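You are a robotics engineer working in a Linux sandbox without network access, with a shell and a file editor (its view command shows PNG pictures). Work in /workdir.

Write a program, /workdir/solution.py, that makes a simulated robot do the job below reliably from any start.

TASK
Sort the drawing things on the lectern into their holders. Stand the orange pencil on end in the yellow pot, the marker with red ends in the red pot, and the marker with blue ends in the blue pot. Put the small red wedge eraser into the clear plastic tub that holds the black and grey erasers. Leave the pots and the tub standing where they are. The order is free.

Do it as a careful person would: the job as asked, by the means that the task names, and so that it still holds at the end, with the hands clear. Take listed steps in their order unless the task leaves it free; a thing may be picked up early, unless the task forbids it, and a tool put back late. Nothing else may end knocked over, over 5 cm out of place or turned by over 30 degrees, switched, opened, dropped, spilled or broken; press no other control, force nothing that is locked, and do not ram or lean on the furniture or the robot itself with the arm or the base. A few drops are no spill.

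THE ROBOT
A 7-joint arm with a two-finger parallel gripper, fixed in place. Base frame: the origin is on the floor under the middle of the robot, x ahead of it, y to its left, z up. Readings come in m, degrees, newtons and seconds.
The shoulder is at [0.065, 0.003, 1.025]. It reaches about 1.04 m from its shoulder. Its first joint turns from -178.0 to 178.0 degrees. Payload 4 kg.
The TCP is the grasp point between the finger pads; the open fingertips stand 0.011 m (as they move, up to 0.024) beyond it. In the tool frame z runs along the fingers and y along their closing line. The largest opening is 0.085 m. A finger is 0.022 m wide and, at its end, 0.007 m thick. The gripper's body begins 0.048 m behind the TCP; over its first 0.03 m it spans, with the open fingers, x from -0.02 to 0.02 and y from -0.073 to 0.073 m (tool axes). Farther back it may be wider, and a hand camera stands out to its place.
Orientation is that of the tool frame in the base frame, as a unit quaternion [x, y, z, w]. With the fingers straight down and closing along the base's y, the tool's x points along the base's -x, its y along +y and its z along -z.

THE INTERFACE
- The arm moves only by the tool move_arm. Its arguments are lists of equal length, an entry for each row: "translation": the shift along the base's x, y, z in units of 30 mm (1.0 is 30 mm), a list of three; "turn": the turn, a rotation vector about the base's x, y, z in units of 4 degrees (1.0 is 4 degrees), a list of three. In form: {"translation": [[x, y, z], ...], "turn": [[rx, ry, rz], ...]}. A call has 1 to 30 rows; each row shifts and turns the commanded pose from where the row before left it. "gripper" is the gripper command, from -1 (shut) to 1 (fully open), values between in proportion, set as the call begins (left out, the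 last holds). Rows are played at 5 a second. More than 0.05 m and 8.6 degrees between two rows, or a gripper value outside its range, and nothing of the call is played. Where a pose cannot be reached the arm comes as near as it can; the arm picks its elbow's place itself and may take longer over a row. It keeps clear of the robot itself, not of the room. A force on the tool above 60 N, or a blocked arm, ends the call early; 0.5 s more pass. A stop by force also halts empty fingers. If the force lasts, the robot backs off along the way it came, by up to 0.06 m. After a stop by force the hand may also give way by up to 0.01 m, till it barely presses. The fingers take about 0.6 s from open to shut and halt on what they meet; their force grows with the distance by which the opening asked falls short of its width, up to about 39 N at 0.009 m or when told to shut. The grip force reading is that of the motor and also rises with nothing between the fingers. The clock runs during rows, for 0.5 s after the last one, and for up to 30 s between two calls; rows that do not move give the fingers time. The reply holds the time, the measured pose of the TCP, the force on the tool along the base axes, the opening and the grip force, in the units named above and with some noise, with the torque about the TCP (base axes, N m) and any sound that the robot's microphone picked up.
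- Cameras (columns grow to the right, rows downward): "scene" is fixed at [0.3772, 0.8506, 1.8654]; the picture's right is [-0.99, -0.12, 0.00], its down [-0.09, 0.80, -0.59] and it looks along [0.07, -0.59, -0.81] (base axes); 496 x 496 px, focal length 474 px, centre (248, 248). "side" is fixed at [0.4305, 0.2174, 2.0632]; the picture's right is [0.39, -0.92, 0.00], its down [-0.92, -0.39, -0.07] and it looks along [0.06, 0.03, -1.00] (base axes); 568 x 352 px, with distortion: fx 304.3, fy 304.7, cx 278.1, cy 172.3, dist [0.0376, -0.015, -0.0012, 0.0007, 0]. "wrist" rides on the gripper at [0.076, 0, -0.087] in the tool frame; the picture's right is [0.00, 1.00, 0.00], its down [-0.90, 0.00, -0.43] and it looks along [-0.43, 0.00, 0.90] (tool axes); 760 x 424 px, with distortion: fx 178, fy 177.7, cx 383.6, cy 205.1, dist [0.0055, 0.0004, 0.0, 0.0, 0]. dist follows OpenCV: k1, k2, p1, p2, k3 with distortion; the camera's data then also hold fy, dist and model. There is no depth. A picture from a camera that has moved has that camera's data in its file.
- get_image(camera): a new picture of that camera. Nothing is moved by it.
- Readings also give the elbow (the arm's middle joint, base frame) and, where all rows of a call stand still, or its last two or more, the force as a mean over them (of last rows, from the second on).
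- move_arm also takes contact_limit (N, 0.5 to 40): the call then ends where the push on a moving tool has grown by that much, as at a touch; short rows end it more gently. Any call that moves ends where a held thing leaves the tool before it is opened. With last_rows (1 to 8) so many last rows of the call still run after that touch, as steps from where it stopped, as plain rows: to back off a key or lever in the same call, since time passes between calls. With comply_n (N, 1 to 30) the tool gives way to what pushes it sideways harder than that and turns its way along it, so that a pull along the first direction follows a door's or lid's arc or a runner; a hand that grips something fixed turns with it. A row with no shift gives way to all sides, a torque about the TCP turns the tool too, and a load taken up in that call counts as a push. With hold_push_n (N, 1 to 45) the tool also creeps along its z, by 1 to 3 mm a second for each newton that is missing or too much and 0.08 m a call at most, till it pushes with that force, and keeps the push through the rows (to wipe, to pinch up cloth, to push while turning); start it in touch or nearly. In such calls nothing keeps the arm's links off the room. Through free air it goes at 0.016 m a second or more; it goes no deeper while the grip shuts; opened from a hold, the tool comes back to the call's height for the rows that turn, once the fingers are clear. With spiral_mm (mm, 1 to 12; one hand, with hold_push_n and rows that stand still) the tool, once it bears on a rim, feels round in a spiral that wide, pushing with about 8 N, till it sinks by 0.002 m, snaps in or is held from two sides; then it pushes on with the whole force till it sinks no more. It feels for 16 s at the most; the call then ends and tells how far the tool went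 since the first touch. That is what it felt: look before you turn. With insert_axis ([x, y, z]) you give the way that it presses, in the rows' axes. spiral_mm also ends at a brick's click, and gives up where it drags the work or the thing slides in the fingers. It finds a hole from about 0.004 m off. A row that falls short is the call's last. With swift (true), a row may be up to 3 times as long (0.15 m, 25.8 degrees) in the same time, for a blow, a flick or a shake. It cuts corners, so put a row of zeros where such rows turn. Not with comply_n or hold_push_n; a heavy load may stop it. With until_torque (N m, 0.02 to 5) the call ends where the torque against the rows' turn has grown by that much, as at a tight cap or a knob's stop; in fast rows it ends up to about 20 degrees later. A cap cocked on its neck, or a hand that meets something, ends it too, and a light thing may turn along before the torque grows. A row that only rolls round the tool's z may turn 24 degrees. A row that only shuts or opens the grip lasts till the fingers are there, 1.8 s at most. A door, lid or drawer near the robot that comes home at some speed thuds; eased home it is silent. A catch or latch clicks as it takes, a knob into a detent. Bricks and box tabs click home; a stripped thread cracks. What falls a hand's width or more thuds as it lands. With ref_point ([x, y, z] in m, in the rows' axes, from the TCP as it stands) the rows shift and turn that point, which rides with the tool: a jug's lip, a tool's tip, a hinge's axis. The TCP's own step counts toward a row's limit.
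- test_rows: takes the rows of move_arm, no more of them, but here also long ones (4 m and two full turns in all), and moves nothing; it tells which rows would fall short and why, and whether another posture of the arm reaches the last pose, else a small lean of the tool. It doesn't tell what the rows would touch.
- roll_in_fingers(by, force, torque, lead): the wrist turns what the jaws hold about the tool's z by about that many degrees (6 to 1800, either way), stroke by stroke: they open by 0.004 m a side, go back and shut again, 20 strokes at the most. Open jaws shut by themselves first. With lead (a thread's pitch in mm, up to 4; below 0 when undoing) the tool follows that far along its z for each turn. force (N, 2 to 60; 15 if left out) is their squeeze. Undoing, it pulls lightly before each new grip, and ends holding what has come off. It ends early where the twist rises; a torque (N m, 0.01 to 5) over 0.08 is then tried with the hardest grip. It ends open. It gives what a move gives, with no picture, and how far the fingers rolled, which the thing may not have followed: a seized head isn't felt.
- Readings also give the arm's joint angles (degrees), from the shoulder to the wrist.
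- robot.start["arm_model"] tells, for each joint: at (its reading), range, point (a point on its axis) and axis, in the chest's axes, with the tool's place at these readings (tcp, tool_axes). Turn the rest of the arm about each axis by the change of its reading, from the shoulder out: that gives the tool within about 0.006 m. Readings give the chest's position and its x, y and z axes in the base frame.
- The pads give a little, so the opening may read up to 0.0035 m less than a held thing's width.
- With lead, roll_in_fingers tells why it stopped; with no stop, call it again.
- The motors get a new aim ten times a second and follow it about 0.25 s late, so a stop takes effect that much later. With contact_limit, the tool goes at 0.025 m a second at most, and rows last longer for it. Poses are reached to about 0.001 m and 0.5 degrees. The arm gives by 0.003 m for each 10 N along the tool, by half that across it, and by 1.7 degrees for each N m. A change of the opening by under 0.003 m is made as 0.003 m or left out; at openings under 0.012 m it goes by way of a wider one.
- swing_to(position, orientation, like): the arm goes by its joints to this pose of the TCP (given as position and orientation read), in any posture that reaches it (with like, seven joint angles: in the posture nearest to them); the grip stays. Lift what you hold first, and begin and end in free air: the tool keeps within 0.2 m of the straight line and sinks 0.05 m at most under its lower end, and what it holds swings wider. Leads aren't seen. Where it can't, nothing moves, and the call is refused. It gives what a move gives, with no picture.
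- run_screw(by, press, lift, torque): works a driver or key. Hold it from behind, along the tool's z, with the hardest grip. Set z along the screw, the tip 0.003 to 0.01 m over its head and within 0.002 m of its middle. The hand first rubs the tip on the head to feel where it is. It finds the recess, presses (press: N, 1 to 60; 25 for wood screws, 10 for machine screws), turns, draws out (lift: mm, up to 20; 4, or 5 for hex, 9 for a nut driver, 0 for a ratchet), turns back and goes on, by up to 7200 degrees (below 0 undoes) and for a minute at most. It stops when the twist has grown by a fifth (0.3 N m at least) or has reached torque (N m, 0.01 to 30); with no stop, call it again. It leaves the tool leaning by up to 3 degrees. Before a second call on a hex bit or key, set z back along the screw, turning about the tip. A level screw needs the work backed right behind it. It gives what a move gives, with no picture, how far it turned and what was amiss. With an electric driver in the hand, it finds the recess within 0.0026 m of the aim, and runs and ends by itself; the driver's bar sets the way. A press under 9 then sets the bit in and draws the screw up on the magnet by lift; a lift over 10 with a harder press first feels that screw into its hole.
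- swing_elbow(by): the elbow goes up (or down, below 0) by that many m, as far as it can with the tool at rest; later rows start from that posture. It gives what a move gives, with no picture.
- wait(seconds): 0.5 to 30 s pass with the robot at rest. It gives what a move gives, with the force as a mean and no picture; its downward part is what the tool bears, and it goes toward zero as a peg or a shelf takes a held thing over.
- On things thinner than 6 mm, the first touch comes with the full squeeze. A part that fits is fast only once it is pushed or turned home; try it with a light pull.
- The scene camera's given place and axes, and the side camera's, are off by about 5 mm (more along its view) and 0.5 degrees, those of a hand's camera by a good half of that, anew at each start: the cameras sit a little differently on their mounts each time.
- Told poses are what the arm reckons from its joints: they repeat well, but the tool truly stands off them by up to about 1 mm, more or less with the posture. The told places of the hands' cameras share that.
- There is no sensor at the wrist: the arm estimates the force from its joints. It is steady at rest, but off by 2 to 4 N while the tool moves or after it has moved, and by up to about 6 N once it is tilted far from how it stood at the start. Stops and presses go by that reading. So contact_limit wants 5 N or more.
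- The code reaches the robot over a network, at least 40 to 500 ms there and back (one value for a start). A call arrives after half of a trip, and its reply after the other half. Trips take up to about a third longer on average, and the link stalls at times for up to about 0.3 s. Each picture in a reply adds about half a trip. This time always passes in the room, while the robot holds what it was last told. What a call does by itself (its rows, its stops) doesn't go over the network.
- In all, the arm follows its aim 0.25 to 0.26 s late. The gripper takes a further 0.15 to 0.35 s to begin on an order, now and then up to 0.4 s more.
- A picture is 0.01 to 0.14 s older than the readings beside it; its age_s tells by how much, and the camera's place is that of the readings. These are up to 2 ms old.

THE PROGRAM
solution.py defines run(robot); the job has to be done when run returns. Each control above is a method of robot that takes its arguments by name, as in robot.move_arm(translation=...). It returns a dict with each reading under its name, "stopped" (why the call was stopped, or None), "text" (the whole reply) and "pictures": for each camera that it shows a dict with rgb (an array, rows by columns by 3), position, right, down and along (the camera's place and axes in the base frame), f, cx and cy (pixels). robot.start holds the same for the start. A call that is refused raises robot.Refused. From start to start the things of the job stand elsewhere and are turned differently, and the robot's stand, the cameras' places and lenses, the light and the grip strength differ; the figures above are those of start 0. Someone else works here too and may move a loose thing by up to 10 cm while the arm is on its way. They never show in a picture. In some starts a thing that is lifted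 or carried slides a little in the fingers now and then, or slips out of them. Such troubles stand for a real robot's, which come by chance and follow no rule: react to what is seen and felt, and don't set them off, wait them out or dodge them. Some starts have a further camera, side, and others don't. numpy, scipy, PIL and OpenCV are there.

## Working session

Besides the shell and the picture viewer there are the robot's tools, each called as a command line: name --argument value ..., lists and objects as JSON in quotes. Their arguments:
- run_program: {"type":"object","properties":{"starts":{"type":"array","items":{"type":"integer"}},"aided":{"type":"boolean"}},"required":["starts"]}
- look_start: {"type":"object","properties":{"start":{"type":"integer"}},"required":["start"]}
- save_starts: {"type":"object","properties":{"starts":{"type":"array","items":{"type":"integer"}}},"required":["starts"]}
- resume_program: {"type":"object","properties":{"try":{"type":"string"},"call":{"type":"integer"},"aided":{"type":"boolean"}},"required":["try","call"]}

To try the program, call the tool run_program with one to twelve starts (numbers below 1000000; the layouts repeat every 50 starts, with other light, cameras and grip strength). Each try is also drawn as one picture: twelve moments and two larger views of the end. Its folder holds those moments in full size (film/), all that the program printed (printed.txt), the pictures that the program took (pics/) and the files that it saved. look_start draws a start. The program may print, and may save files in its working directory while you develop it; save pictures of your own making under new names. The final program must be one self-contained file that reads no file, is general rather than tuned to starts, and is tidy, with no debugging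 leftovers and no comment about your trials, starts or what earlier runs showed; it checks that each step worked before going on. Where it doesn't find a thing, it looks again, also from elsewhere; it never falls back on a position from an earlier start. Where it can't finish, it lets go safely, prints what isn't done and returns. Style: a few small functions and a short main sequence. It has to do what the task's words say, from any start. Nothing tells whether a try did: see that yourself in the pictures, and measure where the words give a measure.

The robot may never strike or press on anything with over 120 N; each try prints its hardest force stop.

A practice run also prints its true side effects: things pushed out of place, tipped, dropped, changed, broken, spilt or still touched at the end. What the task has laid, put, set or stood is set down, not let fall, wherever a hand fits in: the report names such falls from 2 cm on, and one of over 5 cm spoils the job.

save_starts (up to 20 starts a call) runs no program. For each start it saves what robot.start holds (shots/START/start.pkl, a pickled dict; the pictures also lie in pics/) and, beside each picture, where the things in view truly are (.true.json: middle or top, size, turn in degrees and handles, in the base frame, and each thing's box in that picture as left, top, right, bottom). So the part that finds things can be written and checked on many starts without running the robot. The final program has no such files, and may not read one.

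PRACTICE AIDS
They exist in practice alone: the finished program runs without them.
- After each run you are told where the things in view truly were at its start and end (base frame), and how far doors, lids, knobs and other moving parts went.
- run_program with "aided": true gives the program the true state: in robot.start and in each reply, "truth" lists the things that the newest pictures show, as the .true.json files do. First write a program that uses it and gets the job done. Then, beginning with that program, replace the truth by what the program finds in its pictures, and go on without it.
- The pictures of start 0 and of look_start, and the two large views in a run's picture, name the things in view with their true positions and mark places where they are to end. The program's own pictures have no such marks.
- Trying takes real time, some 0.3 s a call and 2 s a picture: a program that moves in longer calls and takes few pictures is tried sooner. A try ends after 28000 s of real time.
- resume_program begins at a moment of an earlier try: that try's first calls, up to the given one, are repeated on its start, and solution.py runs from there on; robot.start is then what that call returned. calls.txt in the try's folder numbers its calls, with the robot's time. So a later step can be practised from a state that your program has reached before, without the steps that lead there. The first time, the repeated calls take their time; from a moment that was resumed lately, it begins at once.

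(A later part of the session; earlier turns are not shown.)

```bash
cd /workdir; cat > dev/summ.py <<'E'
import pickle,json,glob,os,sys
import numpy as np
for s in sorted(int(x) for x in os.listdir('shots')):
    d=pickle.load(open(f'shots/{s}/start.pkl','rb'))
    th={}
    for f in glob.glob(f'shots/{s}/pics/*.true.json'):
        for t in json.load(open(f))['things']:
            if 'size' not in t: print('  odd',f,t); continue
            th[(t['name'],tuple(t['centre']))]=t
    out=f"{s} tcp{np.round(d['position'],2)} "
    for k in sorted(th):
        t=th[k]
        if t['name']=='wedge eraser' and t['centre'][2]>0.952: continue
        out+=f"{t['name'].split()[1][:3]}({t['centre'][0]:.2f},{t['centre'][1]:.2f},{t['centre'][2]:.3f}"+(f",{t['yaw']:.0f}" if 'pot' not in t['name'] else '')+(f",t{t['tilt']}" if t['tilt'] else '')+") "
    print(out)
E
python3 dev/summ.py
python3 - <<'E'
import pickle,cv2,numpy as np
for cam,cols,name in [('scene',4,'a')]:
  for part in range(2):
    ims=[pickle.load(open(f'/workdir/shots/{s}/start.pkl','rb'))['pictures'][cam]['rgb'] for s in range(part*12,part*12+12)]
    m=np.vstack([np.hstack(ims[i:i+cols]) for i in range(0,12,cols)])
    cv2.imwrite(f'/workdir/dev/m_{cam}{part}.png',m[...,::-1])
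E
```

```text
0 tcp[0.37 0.04 1.24] pot(0.47,0.05,0.995) pot(0.55,0.29,0.995) pot(0.60,0.45,0.995) pen(0.71,0.03,0.987,90,t25) tub(0.71,0.04,0.979,-90) mar(0.42,0.23,0.952,42) mar(0.52,0.58,0.952,92) era(0.59,0.09,0.950,-155) 
1 tcp[ 0.37 -0.06  1.24] pot(0.44,0.07,0.995) pot(0.48,0.20,0.995) pot(0.56,0.53,0.995) pen(0.66,0.03,0.987,90,t25) tub(0.66,0.04,0.979,-90) mar(0.37,0.33,0.952,-6) mar(0.54,0.65,0.952,28) era(0.57,0.30,0.950,9) 
2 tcp[0.29 0.36 1.24] pot(0.47,0.09,0.995) pot(0.52,0.21,0.995) pot(0.53,0.56,0.995) pen(0.71,0.03,0.987,90,t25) tub(0.71,0.04,0.979,-90) mar(0.41,0.29,0.952,-119) mar(0.60,0.66,0.952,-19) era(0.57,0.32,0.950,134) 
3 tcp[0.16 0.34 1.24] pot(0.47,0.08,0.995) pot(0.57,0.47,0.995) pot(0.60,0.30,0.995) pen(0.71,0.03,0.987,90,t25) tub(0.71,0.04,0.979,-90) mar(0.44,0.28,0.952,-118) mar(0.45,0.46,0.952,-126) era(0.39,0.15,0.950,-86) 
4 tcp[0.21 0.31 1.26] pot(0.42,0.05,0.995) pot(0.47,0.20,0.995) pot(0.56,0.41,0.995) pen(0.66,0.03,0.987,90,t25) tub(0.66,0.04,0.979,-90) mar(0.35,0.23,0.952,49) mar(0.41,0.55,0.952,8) era(0.45,0.29,0.950,-162) 
5 tcp[0.23 0.3  1.24] pot(0.44,0.06,0.995) pot(0.48,0.35,0.995) pot(0.52,0.46,0.995) pen(0.66,0.03,0.987,90,t25) tub(0.66,0.04,0.979,-90) mar(0.38,0.23,0.952,-105) mar(0.50,0.62,0.952,-56) era(0.47,0.19,0.950,-111) 
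6 tcp[0.36 0.12 1.24] pot(0.49,0.07,0.995) pot(0.54,0.28,0.995) pot(0.55,0.55,0.995) pen(0.66,0.03,0.987,90,t25) tub(0.66,0.04,0.979,-90) mar(0.40,0.26,0.952,-94) mar(0.45,0.73,0.952,-93) era(0.47,0.19,0.950,-33) 
7 tcp[0.27 0.27 1.27] pot(0.47,0.05,0.995) pot(0.50,0.62,0.995) pot(0.54,0.41,0.995) pen(0.66,0.08,0.987,90,t25) tub(0.66,0.10,0.979,-90) mar(0.42,0.52,0.952,171) mar(0.48,0.26,0.952,-175) era(0.48,0.17,0.950,75) 
8 tcp[ 0.37 -0.05  1.24] pot(0.44,0.06,0.995) pot(0.55,0.40,0.995) pot(0.56,0.61,0.995) pen(0.66,0.08,0.987,90,t25) tub(0.66,0.10,0.979,-90) mar(0.35,0.30,0.952,40) mar(0.46,0.71,0.952,-87) era(0.50,0.14,0.950,14) 
9 tcp[0.42 0.18 1.24] pot(0.48,0.07,0.995) pot(0.56,0.43,0.995) pot(0.57,0.28,0.995) pen(0.71,0.03,0.987,90,t25) tub(0.71,0.04,0.979,-90) mar(0.44,0.25,0.952,132) mar(0.49,0.68,0.952,-7) era(0.48,0.35,0.950,-145) 
  odd shots/10/pics/000_wrist.true.json {'name': 'keyboard next key', 'centre': [0.688, 0.372, 0.964], 'handles': [[0.688, 0.372, 0.966]], 'moves': 'slides', 'axis': [0.0, 0.0, -1.0], 'now': -0.0, 'shut_open': [0.0, 0.002], 'box': [427, 267, 439, 274]}
  odd shots/10/pics/000_wrist.true.json {'name': 'keyboard plot key', 'centre': [0.713, 0.373, 0.964], 'handles': [[0.713, 0.373, 0.966]], 'moves': 'slides', 'axis': [0.0, 0.0, -1.0], 'now': -0.0, 'shut_open': [0.0, 0.002], 'box': [426, 274, 438, 281]}
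  odd shots/10/pics/000_wrist.true.json {'name': 'keyboard back key', 'centre': [0.688, 0.427, 0.964], 'handles': [[0.688, 0.427, 0.966]], 'moves': 'slides', 'axis': [0.0, 0.0, -1.0], 'now': -0.0, 'shut_open': [0.0, 0.002]}
  odd shots/10/pics/000_side.true.json {'name': 'keyboard next key', 'centre': [0.688, 0.372, 0.964], 'handles': [[0.688, 0.372, 0.966]], 'moves': 'slides', 'axis': [0.0, 0.0, -1.0], 'now': -0.0, 'shut_open': [0.0, 0.002], 'box': [351, 245, 364, 255]}
  odd shots/10/pics/000_side.true.json {'name': 'keyboard plot key', 'centre': [0.713, 0.373, 0.964], 'handles': [[0.713, 0.373, 0.966]], 'moves': 'slides', 'axis': [0.0, 0.0, -1.0], 'now': -0.0, 'shut_open': [0.0, 0.002], 'box': [354, 255, 366, 265]}
  odd shots/10/pics/000_side.true.json {'name': 'keyboard back key', 'centre': [0.688, 0.427, 0.964], 'handles': [[0.688, 0.427, 0.966]], 'moves': 'slides', 'axis': [0.0, 0.0, -1.0], 'now': -0.0, 'shut_open': [0.0, 0.002], 'box': [371, 240, 383, 250]}
  odd shots/10/pics/000_scene.true.json {'name': 'keyboard next key', 'centre': [0.688, 0.372, 0.964], 'handles': [[0.688, 0.372, 0.966]], 'moves': 'slides', 'axis': [0.0, 0.0, -1.0], 'now': -0.0, 'shut_open': [0.0, 0.002], 'box': [414, 290, 427, 302]}
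  odd shots/10/pics/000_scene.true.json {'name': 'keyboard plot key', 'centre': [0.713, 0.373, 0.964], 'handles': [[0.713, 0.373, 0.966]], 'moves': 'slides', 'axis': [0.0, 0.0, -1.0], 'now': -0.0, 'shut_open': [0.0, 0.002], 'box': [426, 294, 439, 306]}
  odd shots/10/pics/000_scene.true.json {'name': 'keyboard back key', 'centre': [0.688, 0.427, 0.964], 'handles': [[0.688, 0.427, 0.966]], 'moves': 'slides', 'axis': [0.0, 0.0, -1.0], 'now': -0.0, 'shut_open': [0.0, 0.002], 'box': [420, 276, 433, 287]}
10 tcp[0.39 0.24 1.24] pot(0.48,0.04,0.995) pot(0.54,0.60,0.995) pot(0.55,0.27,0.995) pen(0.66,0.03,0.987,90,t25) tub(0.66,0.04,0.979,-90) mar(0.42,0.24,0.952,88) mar(0.49,0.47,0.952,-172) era(0.49,0.16,0.950,9) 
11 tcp[0.12 0.36 1.24] pot(0.44,0.03,0.995) pot(0.53,0.62,0.995) pot(0.55,0.29,0.995) pen(0.71,0.03,0.987,90,t25) tub(0.71,0.04,0.979,-90) mar(0.43,0.69,0.952,72) mar(0.45,0.22,0.952,112) era(0.59,0.36,0.950,-122) 
12 tcp[ 0.38 -0.02  1.24] pot(0.42,0.06,0.995) pot(0.50,0.34,0.995) pot(0.61,0.46,0.995) pen(0.71,0.03,0.987,90,t25) tub(0.71,0.04,0.979,-90) mar(0.39,0.29,0.952,-101) mar(0.44,0.60,0.952,80) era(0.52,0.16,0.950,-52) 
13 tcp[0.36 0.12 1.26] pot(0.48,0.17,0.995) pot(0.53,0.33,0.995) pot(0.55,0.61,0.995) pen(0.71,0.03,0.987,90,t25) tub(0.71,0.04,0.979,-90) mar(0.42,0.32,0.952,98) mar(0.51,0.47,0.952,161) era(0.56,0.21,0.950,-141) 
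14 tcp[ 0.37 -0.06  1.24] pot(0.46,0.14,0.995) pot(0.50,0.29,0.995) pot(0.55,0.52,0.995) pen(0.66,0.03,0.987,90,t25) tub(0.66,0.04,0.979,-90) mar(0.36,0.68,0.952,140) mar(0.39,0.35,0.952,55) era(0.43,0.25,0.950,-33) 
15 tcp[ 0.37 -0.06  1.24] pot(0.43,0.07,0.995) pot(0.56,0.36,0.995) pot(0.59,0.51,0.995) pen(0.71,0.03,0.987,90,t25) tub(0.71,0.04,0.979,-90) mar(0.42,0.28,0.952,29) mar(0.49,0.50,0.952,-91) era(0.60,0.23,0.950,-23) 
16 tcp[0.33 0.32 1.24] pot(0.38,0.08,0.995) pot(0.47,0.28,0.995) pot(0.48,0.69,0.995) pen(0.66,0.03,0.987,90,t25) tub(0.66,0.04,0.979,-90) mar(0.35,0.67,0.952,-102) mar(0.36,0.35,0.952,99) era(0.56,0.27,0.950,47) 
17 tcp[0.3  0.32 1.24] pot(0.42,0.07,0.995) pot(0.48,0.27,0.995) pot(0.52,0.47,0.995) pen(0.66,0.03,0.987,90,t25) tub(0.66,0.04,0.979,-90) mar(0.35,0.23,0.952,65) mar(0.56,0.56,0.952,166) era(0.50,0.18,0.950,108) 
18 tcp[0.34 0.3  1.24] pot(0.43,0.12,0.995) pot(0.46,0.29,0.995) pot(0.54,0.73,0.995) pen(0.66,0.08,0.987,90,t25) tub(0.66,0.10,0.979,-90) mar(0.33,0.44,0.952,71) mar(0.46,0.61,0.952,5) era(0.34,0.30,0.950,21) 
19 tcp[ 0.37 -0.08  1.24] pot(0.47,0.16,0.995) pot(0.49,0.30,0.995) pot(0.53,0.51,0.995) pen(0.66,0.03,0.987,90,t25) tub(0.66,0.04,0.979,-90) mar(0.34,0.27,0.952,113) mar(0.42,0.52,0.952,114) era(0.55,0.01,0.950,-85) 
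  odd shots/20/pics/000_wrist.true.json {'name': 'keyboard next key', 'centre': [0.688, 0.372, 0.964], 'handles': [[0.688, 0.372, 0.966]], 'moves': 'slides', 'axis': [0.0, 0.0, -1.0], 'now': -0.0, 'shut_open': [0.0, 0.002], 'box': [440, 262, 446, 268]}
  odd shots/20/pics/000_wrist.true.json {'name': 'keyboard plot key', 'centre': [0.713, 0.373, 0.964], 'handles': [[0.713, 0.373, 0.966]], 'moves': 'slides', 'axis': [0.0, 0.0, -1.0], 'now': -0.0, 'shut_open': [0.0, 0.002], 'box': [439, 269, 449, 276]}
  odd shots/20/pics/000_side.true.json {'name': 'keyboard next key', 'centre': [0.688, 0.372, 0.964], 'handles': [[0.688, 0.372, 0.966]], 'moves': 'slides', 'axis': [0.0, 0.0, -1.0], 'now': -0.0, 'shut_open': [0.0, 0.002], 'box': [242, 218, 250, 227]}
  odd shots/20/pics/000_side.true.json {'name': 'keyboard plot key', 'centre': [0.713, 0.373, 0.964], 'handles': [[0.713, 0.373, 0.966]], 'moves': 'slides', 'axis': [0.0, 0.0, -1.0], 'now': -0.0, 'shut_open': [0.0, 0.002], 'box': [236, 220, 244, 229]}
  odd shots/20/pics/000_scene.true.json {'name': 'keyboard next key', 'centre': [0.688, 0.372, 0.964], 'handles': [[0.688, 0.372, 0.966]], 'moves': 'slides', 'axis': [0.0, 0.0, -1.0], 'now': -0.0, 'shut_open': [0.0, 0.002], 'box': [409, 285, 424, 299]}
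  odd shots/20/pics/000_scene.true.json {'name': 'keyboard plot key', 'centre': [0.713, 0.373, 0.964], 'handles': [[0.713, 0.373, 0.966]], 'moves': 'slides', 'axis': [0.0, 0.0, -1.0], 'now': -0.0, 'shut_open': [0.0, 0.002], 'box': [419, 293, 434, 307]}
20 tcp[0.41 0.2  1.24] pot(0.46,0.06,0.995) pot(0.49,0.21,0.995) pot(0.53,0.46,0.995) pen(0.66,0.03,0.987,90,t25) tub(0.66,0.04,0.979,-90) ada(0.75,0.19,0.961,-80) mar(0.34,0.28,0.952,113) mar(0.46,0.72,0.952,86) era(0.52,0.36,0.950,-143) 
21 tcp[ 0.37 -0.04  1.24] pot(0.45,0.12,0.995) pot(0.52,0.25,0.995) pot(0.54,0.64,0.995) pen(0.66,0.03,0.987,90,t25) tub(0.66,0.04,0.979,-90) mar(0.34,0.61,0.952,95) mar(0.37,0.28,0.952,65) era(0.48,0.40,0.950,65) 
22 tcp[ 0.37 -0.06  1.27] pot(0.39,0.11,0.995) pot(0.48,0.31,0.995) pot(0.55,0.60,0.995) pen(0.66,0.03,0.987,90,t25) tub(0.66,0.04,0.979,-90) mar(0.37,0.56,0.952,103) mar(0.38,0.29,0.952,-79) era(0.48,0.14,0.950,-119) 
23 tcp[0.3  0.23 1.24] pot(0.43,0.09,0.995) pot(0.55,0.29,0.995) pot(0.56,0.57,0.995) pen(0.66,0.03,0.987,90,t25) tub(0.66,0.04,0.979,-90) mar(0.43,0.56,0.952,-89) mar(0.50,0.22,0.952,179) era(0.42,0.33,0.950,11) 
24 tcp[0.39 0.24 1.24] pot(0.45,0.17,0.995) pot(0.56,0.57,0.995) pot(0.57,0.36,0.995) pen(0.71,0.08,0.987,90,t25) tub(0.71,0.10,0.979,-90) mar(0.46,0.31,0.952,-111) mar(0.59,0.70,0.952,178) era(0.55,0.20,0.950,87) 
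25 tcp[ 0.26 -0.27  1.24] pot(0.39,-0.36,0.995) pot(0.56,-0.27,0.995) pot(0.82,-0.09,0.995) pen(0.56,-0.52,0.987,45,t25) tub(0.57,-0.51,0.979,-135) mar(0.49,-0.17,0.952,62) mar(0.89,0.04,0.952,-2) era(0.66,-0.18,0.950,-63) 
26 tcp[0.38 0.03 1.24] pot(0.44,0.04,0.995) pot(0.53,0.63,0.995) pot(0.57,0.32,0.995) pen(0.71,0.03,0.987,90,t25) tub(0.71,0.04,0.979,-90) mar(0.41,0.33,0.952,-126) mar(0.41,0.62,0.952,-128) era(0.54,0.18,0.950,-172) 
27 tcp[ 0.37 -0.05  1.24] pot(0.40,0.07,0.995) pot(0.49,0.46,0.995) pot(0.52,0.31,0.995) pen(0.66,0.03,0.987,90,t25) tub(0.66,0.04,0.979,-90) mar(0.35,0.59,0.952,87) mar(0.43,0.25,0.952,86) era(0.49,0.16,0.950,-107) 
28 tcp[ 0.37 -0.05  1.24] pot(0.38,0.05,0.995) pot(0.47,0.52,0.995) pot(0.55,0.31,0.995) pen(0.66,0.03,0.987,90,t25) tub(0.66,0.04,0.979,-90) mar(0.33,0.61,0.952,88) mar(0.40,0.27,0.952,127) era(0.54,0.03,0.950,77) 
29 tcp[0.37 0.09 1.24] pot(0.36,0.09,0.995) pot(0.48,0.53,0.995) pot(0.48,0.36,0.995) pen(0.66,0.03,0.987,90,t25) tub(0.66,0.04,0.979,-90) mar(0.35,0.29,0.952,141) mar(0.38,0.52,0.952,-104) era(0.50,0.21,0.950,-174) 
```

View /workdir/dev/m_scene0.png

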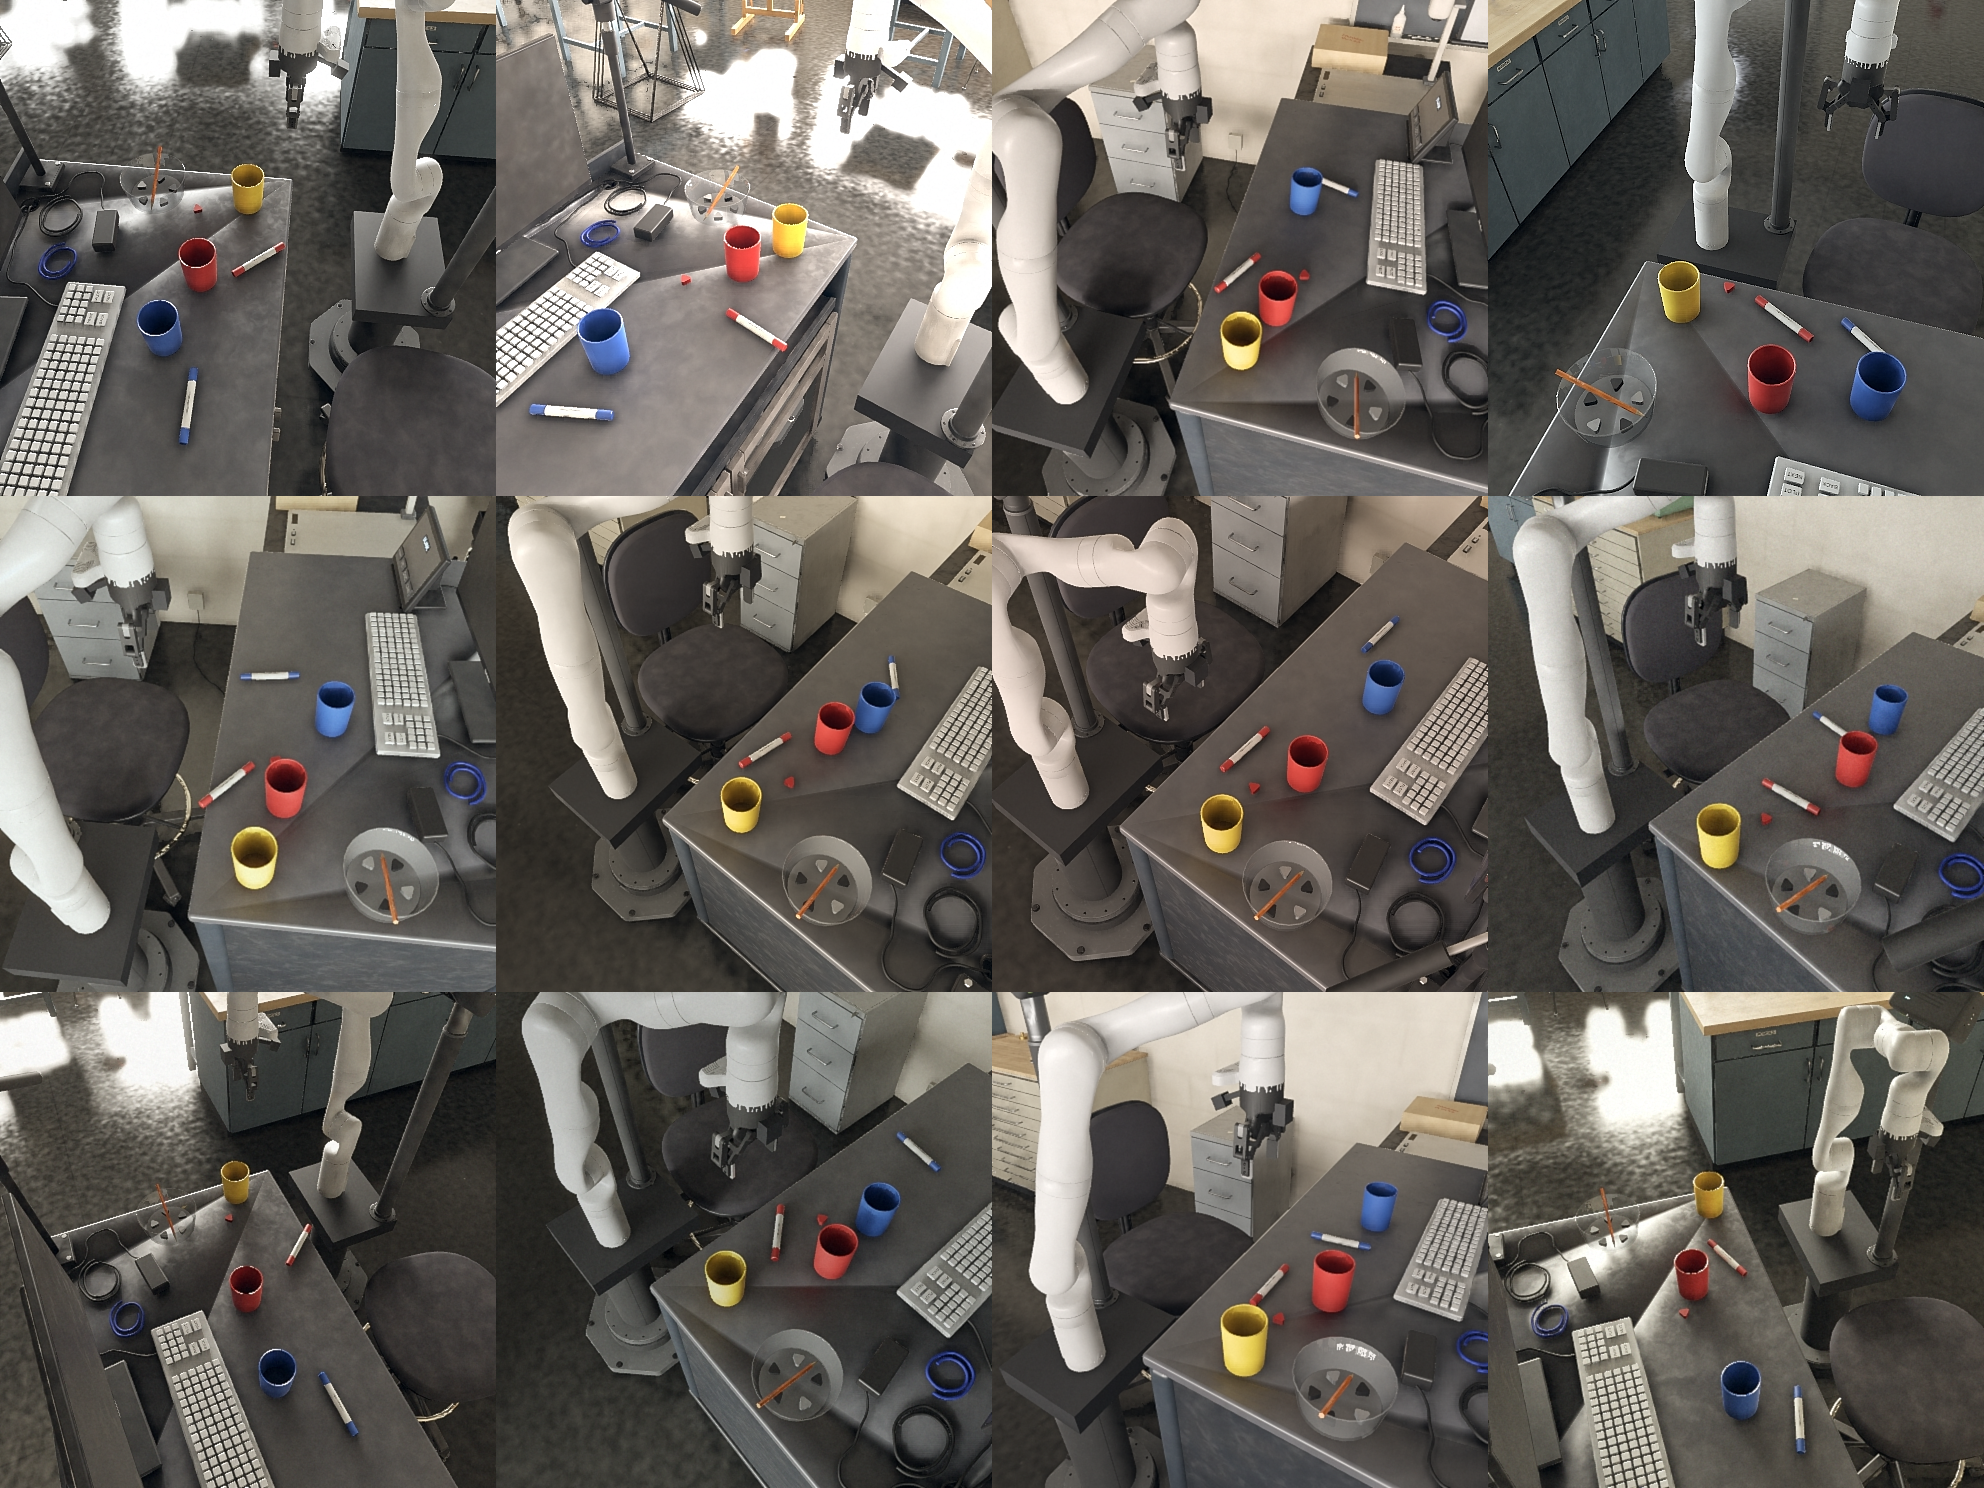

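```bash
cd /workdir; python3 - <<'E'
import pickle,cv2,numpy as np
L=lambda s,c:pickle.load(open(f'/workdir/shots/{s}/start.pkl','rb'))['pictures'][c]['rgb']
ims=[L(s,'scene') for s in [13,14,16,18,19,20,22,24,25,27,28,29]]
cv2.imwrite('dev/m_scene1.png',np.vstack([np.hstack(ims[i:i+4]) for i in range(0,12,4)])[...,::-1])
ims=[L(s,'wrist') for s in [0,1,9,13,20,25]]
cv2.imwrite('dev/m_wrist.png',np.vstack([np.hstack(ims[i:i+2]) for i in range(0,6,2)])[...,::-1])
ims=[L(s,'side') for s in [0,1,3,4,9,13,20,25,29]]
cv2.imwrite('dev/m_side.png',np.vstack([np.hstack(ims[i:i+3]) for i in range(0,9,3)])[...,::-1])
for s in range(30):
    d=pickle.load(open(f'/workdir/shots/{s}/start.pkl','rb'))
    print(s,d['pictures']['scene']['position'],d['pictures']['side']['position'],d['joint angles'],d['orientation'])
E
```

```text
0 [0.3772 0.8506 1.8654] [0.4305 0.2174 2.0632] [118.3, -21.7, 75.5, 70.5, 23.0, 113.4, 145.7] [0.001, 1.0, 0.0, 0.001]
1 [0.0402 0.8562 1.7346] [0.397  0.1168 2.0473] [19.1, 2.1, 32.7, 69.6, -1.3, 108.7, -166.8] [0.0, 1.0, 0.001, -0.001]
2 [ 0.5785 -0.3327  1.8069] [0.6037 0.2483 2.0632] [57.1, 18.8, 0.0, 48.4, 0.1, 112.9, 122.8] [0.001, 1.0, -0.001, 0.0]
3 [1.0721 0.3744 1.797 ] [4.9570e-01 1.0000e-03 2.0167e+00] [77.3, 7.8, 5.3, 62.9, -0.8, 109.3, 107.6] [0.0, 1.0, 0.0, 0.0]
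4 [ 0.453  -0.3071  1.8513] [0.5384 0.585  1.9712] [63.9, 8.1, 0.5, 57.2, -0.1, 114.6, 116.4] [0.002, 1.0, 0.0, 0.0]
5 [ 0.711  -0.2635  1.8383] [0.3481 0.2621 2.0629] [60.6, 6.2, 0.5, 64.7, -0.1, 109.0, 119.9] [0.0, 1.0, 0.0, 0.0]
6 [ 0.8813 -0.3829  2.1531] [0.6221 0.346  2.0973] [18.6, 3.1, -3.7, 68.2, 0.3, 108.8, 157.9] [-0.001, 1.0, -0.001, 0.0]
7 [ 0.8764 -0.3182  1.7167] [0.731  0.3128 2.0437] [53.1, 7.1, 1.2, 57.8, -0.2, 115.2, 127.9] [0.0, 1.0, 0.0, 0.0]
8 [0.7351 0.8652 1.9501] [ 0.4078 -0.0245  2.0488] [21.4, 2.0, 32.1, 69.6, -1.3, 108.7, -169.7] [0.0, 1.0, 0.001, 0.0]
9 [ 0.8355 -0.1877  1.8631] [0.6023 0.4792 2.0561] [15.0, 16.4, -18.6, 52.6, 5.5, 111.6, 149.1] [0.0, 1.0, 0.001, 0.0]
10 [ 0.7696 -0.4474  1.6078] [0.7089 0.1481 2.0299] [32.7, 16.3, -3.5, 51.9, 1.0, 111.8, 144.2] [0.0, 1.0, 0.001, 0.0]
11 [0.7334 1.2161 2.1034] [0.7799 0.5254 2.0556] [80.7, 9.0, 0.8, 61.6, 0.0, 109.5, 100.1] [0.001, 1.0, -0.001, 0.001]
12 [0.5348 1.0501 1.7084] [0.6093 0.275  2.0854] [109.0, -23.8, 73.2, 70.4, 25.1, 114.5, 153.6] [0.002, 1.0, 0.001, 0.001]
13 [0.8272 0.8516 1.7815] [0.3529 0.4906 2.0133] [4.0, 5.4, -21.8, 60.8, 2.2, 114.1, 155.2] [0.0, 1.0, 0.0, 0.0]
14 [0.5656 1.094  1.6963] [0.3534 0.3048 2.0994] [64.5, 4.8, 85.1, 70.4, -5.0, 109.0, -161.1] [0.001, 1.0, -0.001, 0.0]
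15 [ 0.9098 -0.0593  1.88  ] [0.6162 0.5201 1.9922] [63.5, 5.0, 85.2, 70.3, -5.4, 109.2, -160.2] [0.001, 1.0, 0.001, 0.001]
16 [ 0.9136 -0.4227  2.1158] [0.6277 0.4852 2.0725] [52.0, 17.6, 4.2, 49.9, -1.4, 112.4, 131.5] [0.0, 1.0, 0.001, 0.0]
17 [ 0.8762 -0.2265  1.7669] [0.6046 0.5266 1.9831] [51.6, 15.4, -2.3, 53.2, 0.6, 111.4, 126.4] [-0.001, 1.0, 0.0, 0.0]
18 [ 1.1459 -0.2885  2.0566] [0.7084 0.4251 2.0698] [49.6, 17.3, 4.8, 50.4, -1.5, 112.3, 134.4] [0.0, 1.0, 0.0, 0.0]
19 [0.745  0.791  1.7761] [0.4382 0.3129 2.0145] [11.4, 2.3, 28.9, 69.3, -1.2, 108.6, -162.9] [0.0, 1.0, 0.0, 0.0]
20 [ 0.7832 -0.2107  1.8698] [0.6022 0.5118 2.0944] [24.6, 16.1, -8.6, 52.5, 2.6, 111.7, 148.2] [-0.001, 1.0, -0.001, 0.0]
21 [0.3323 1.0093 1.7066] [0.7093 0.5768 2.0007] [22.3, 1.9, 32.4, 69.7, -1.1, 108.6, -170.3] [0.0, 1.0, 0.0, 0.001]
22 [0.1136 0.8131 1.804 ] [0.6398 0.1827 2.038 ] [44.8, 5.8, 67.6, 62.3, -5.8, 115.3, -159.9] [0.001, 1.0, -0.001, 0.0]
23 [0.6919 0.7357 1.8779] [ 0.247  -0.1005  2.3144] [46.9, 4.5, 3.0, 66.8, -0.2, 108.8, 136.1] [-0.001, 1.0, -0.001, 0.0]
24 [ 0.9974 -0.1772  1.7175] [ 0.4934 -0.1194  2.3242] [33.6, 16.3, -2.3, 51.9, 0.7, 111.8, 144.3] [0.001, 1.0, 0.0, 0.0]
25 [1.0817 0.3851 1.781 ] [0.5179 0.1832 2.036 ] [-33.3, 5.3, 24.8, 66.2, -2.3, 109.0, -122.8] [0.0, 1.0, 0.0, 0.0]
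26 [ 1.2571 -0.256   2.0542] [0.6573 0.2747 2.0912] [115.8, -22.1, 74.9, 70.4, 23.4, 113.5, 148.0] [0.0, 1.0, 0.001, 0.002]
27 [ 0.6946 -0.4021  1.6998] [0.6601 0.3396 2.0474] [21.1, 2.0, 33.1, 69.6, -1.3, 108.6, -168.5] [0.0, 1.0, 0.001, 0.001]
28 [ 0.6683 -0.364   1.7806] [0.4038 0.2329 2.0933] [20.1, 2.0, 31.7, 69.6, -1.1, 108.7, -168.8] [0.0, 1.0, 0.0, 0.0]
29 [1.1017 0.2644 1.7595] [0.1326 0.3083 1.997 ] [126.0, -20.4, 77.5, 70.2, 21.7, 112.7, 139.4] [0.0, 1.0, 0.0, 0.001]
```

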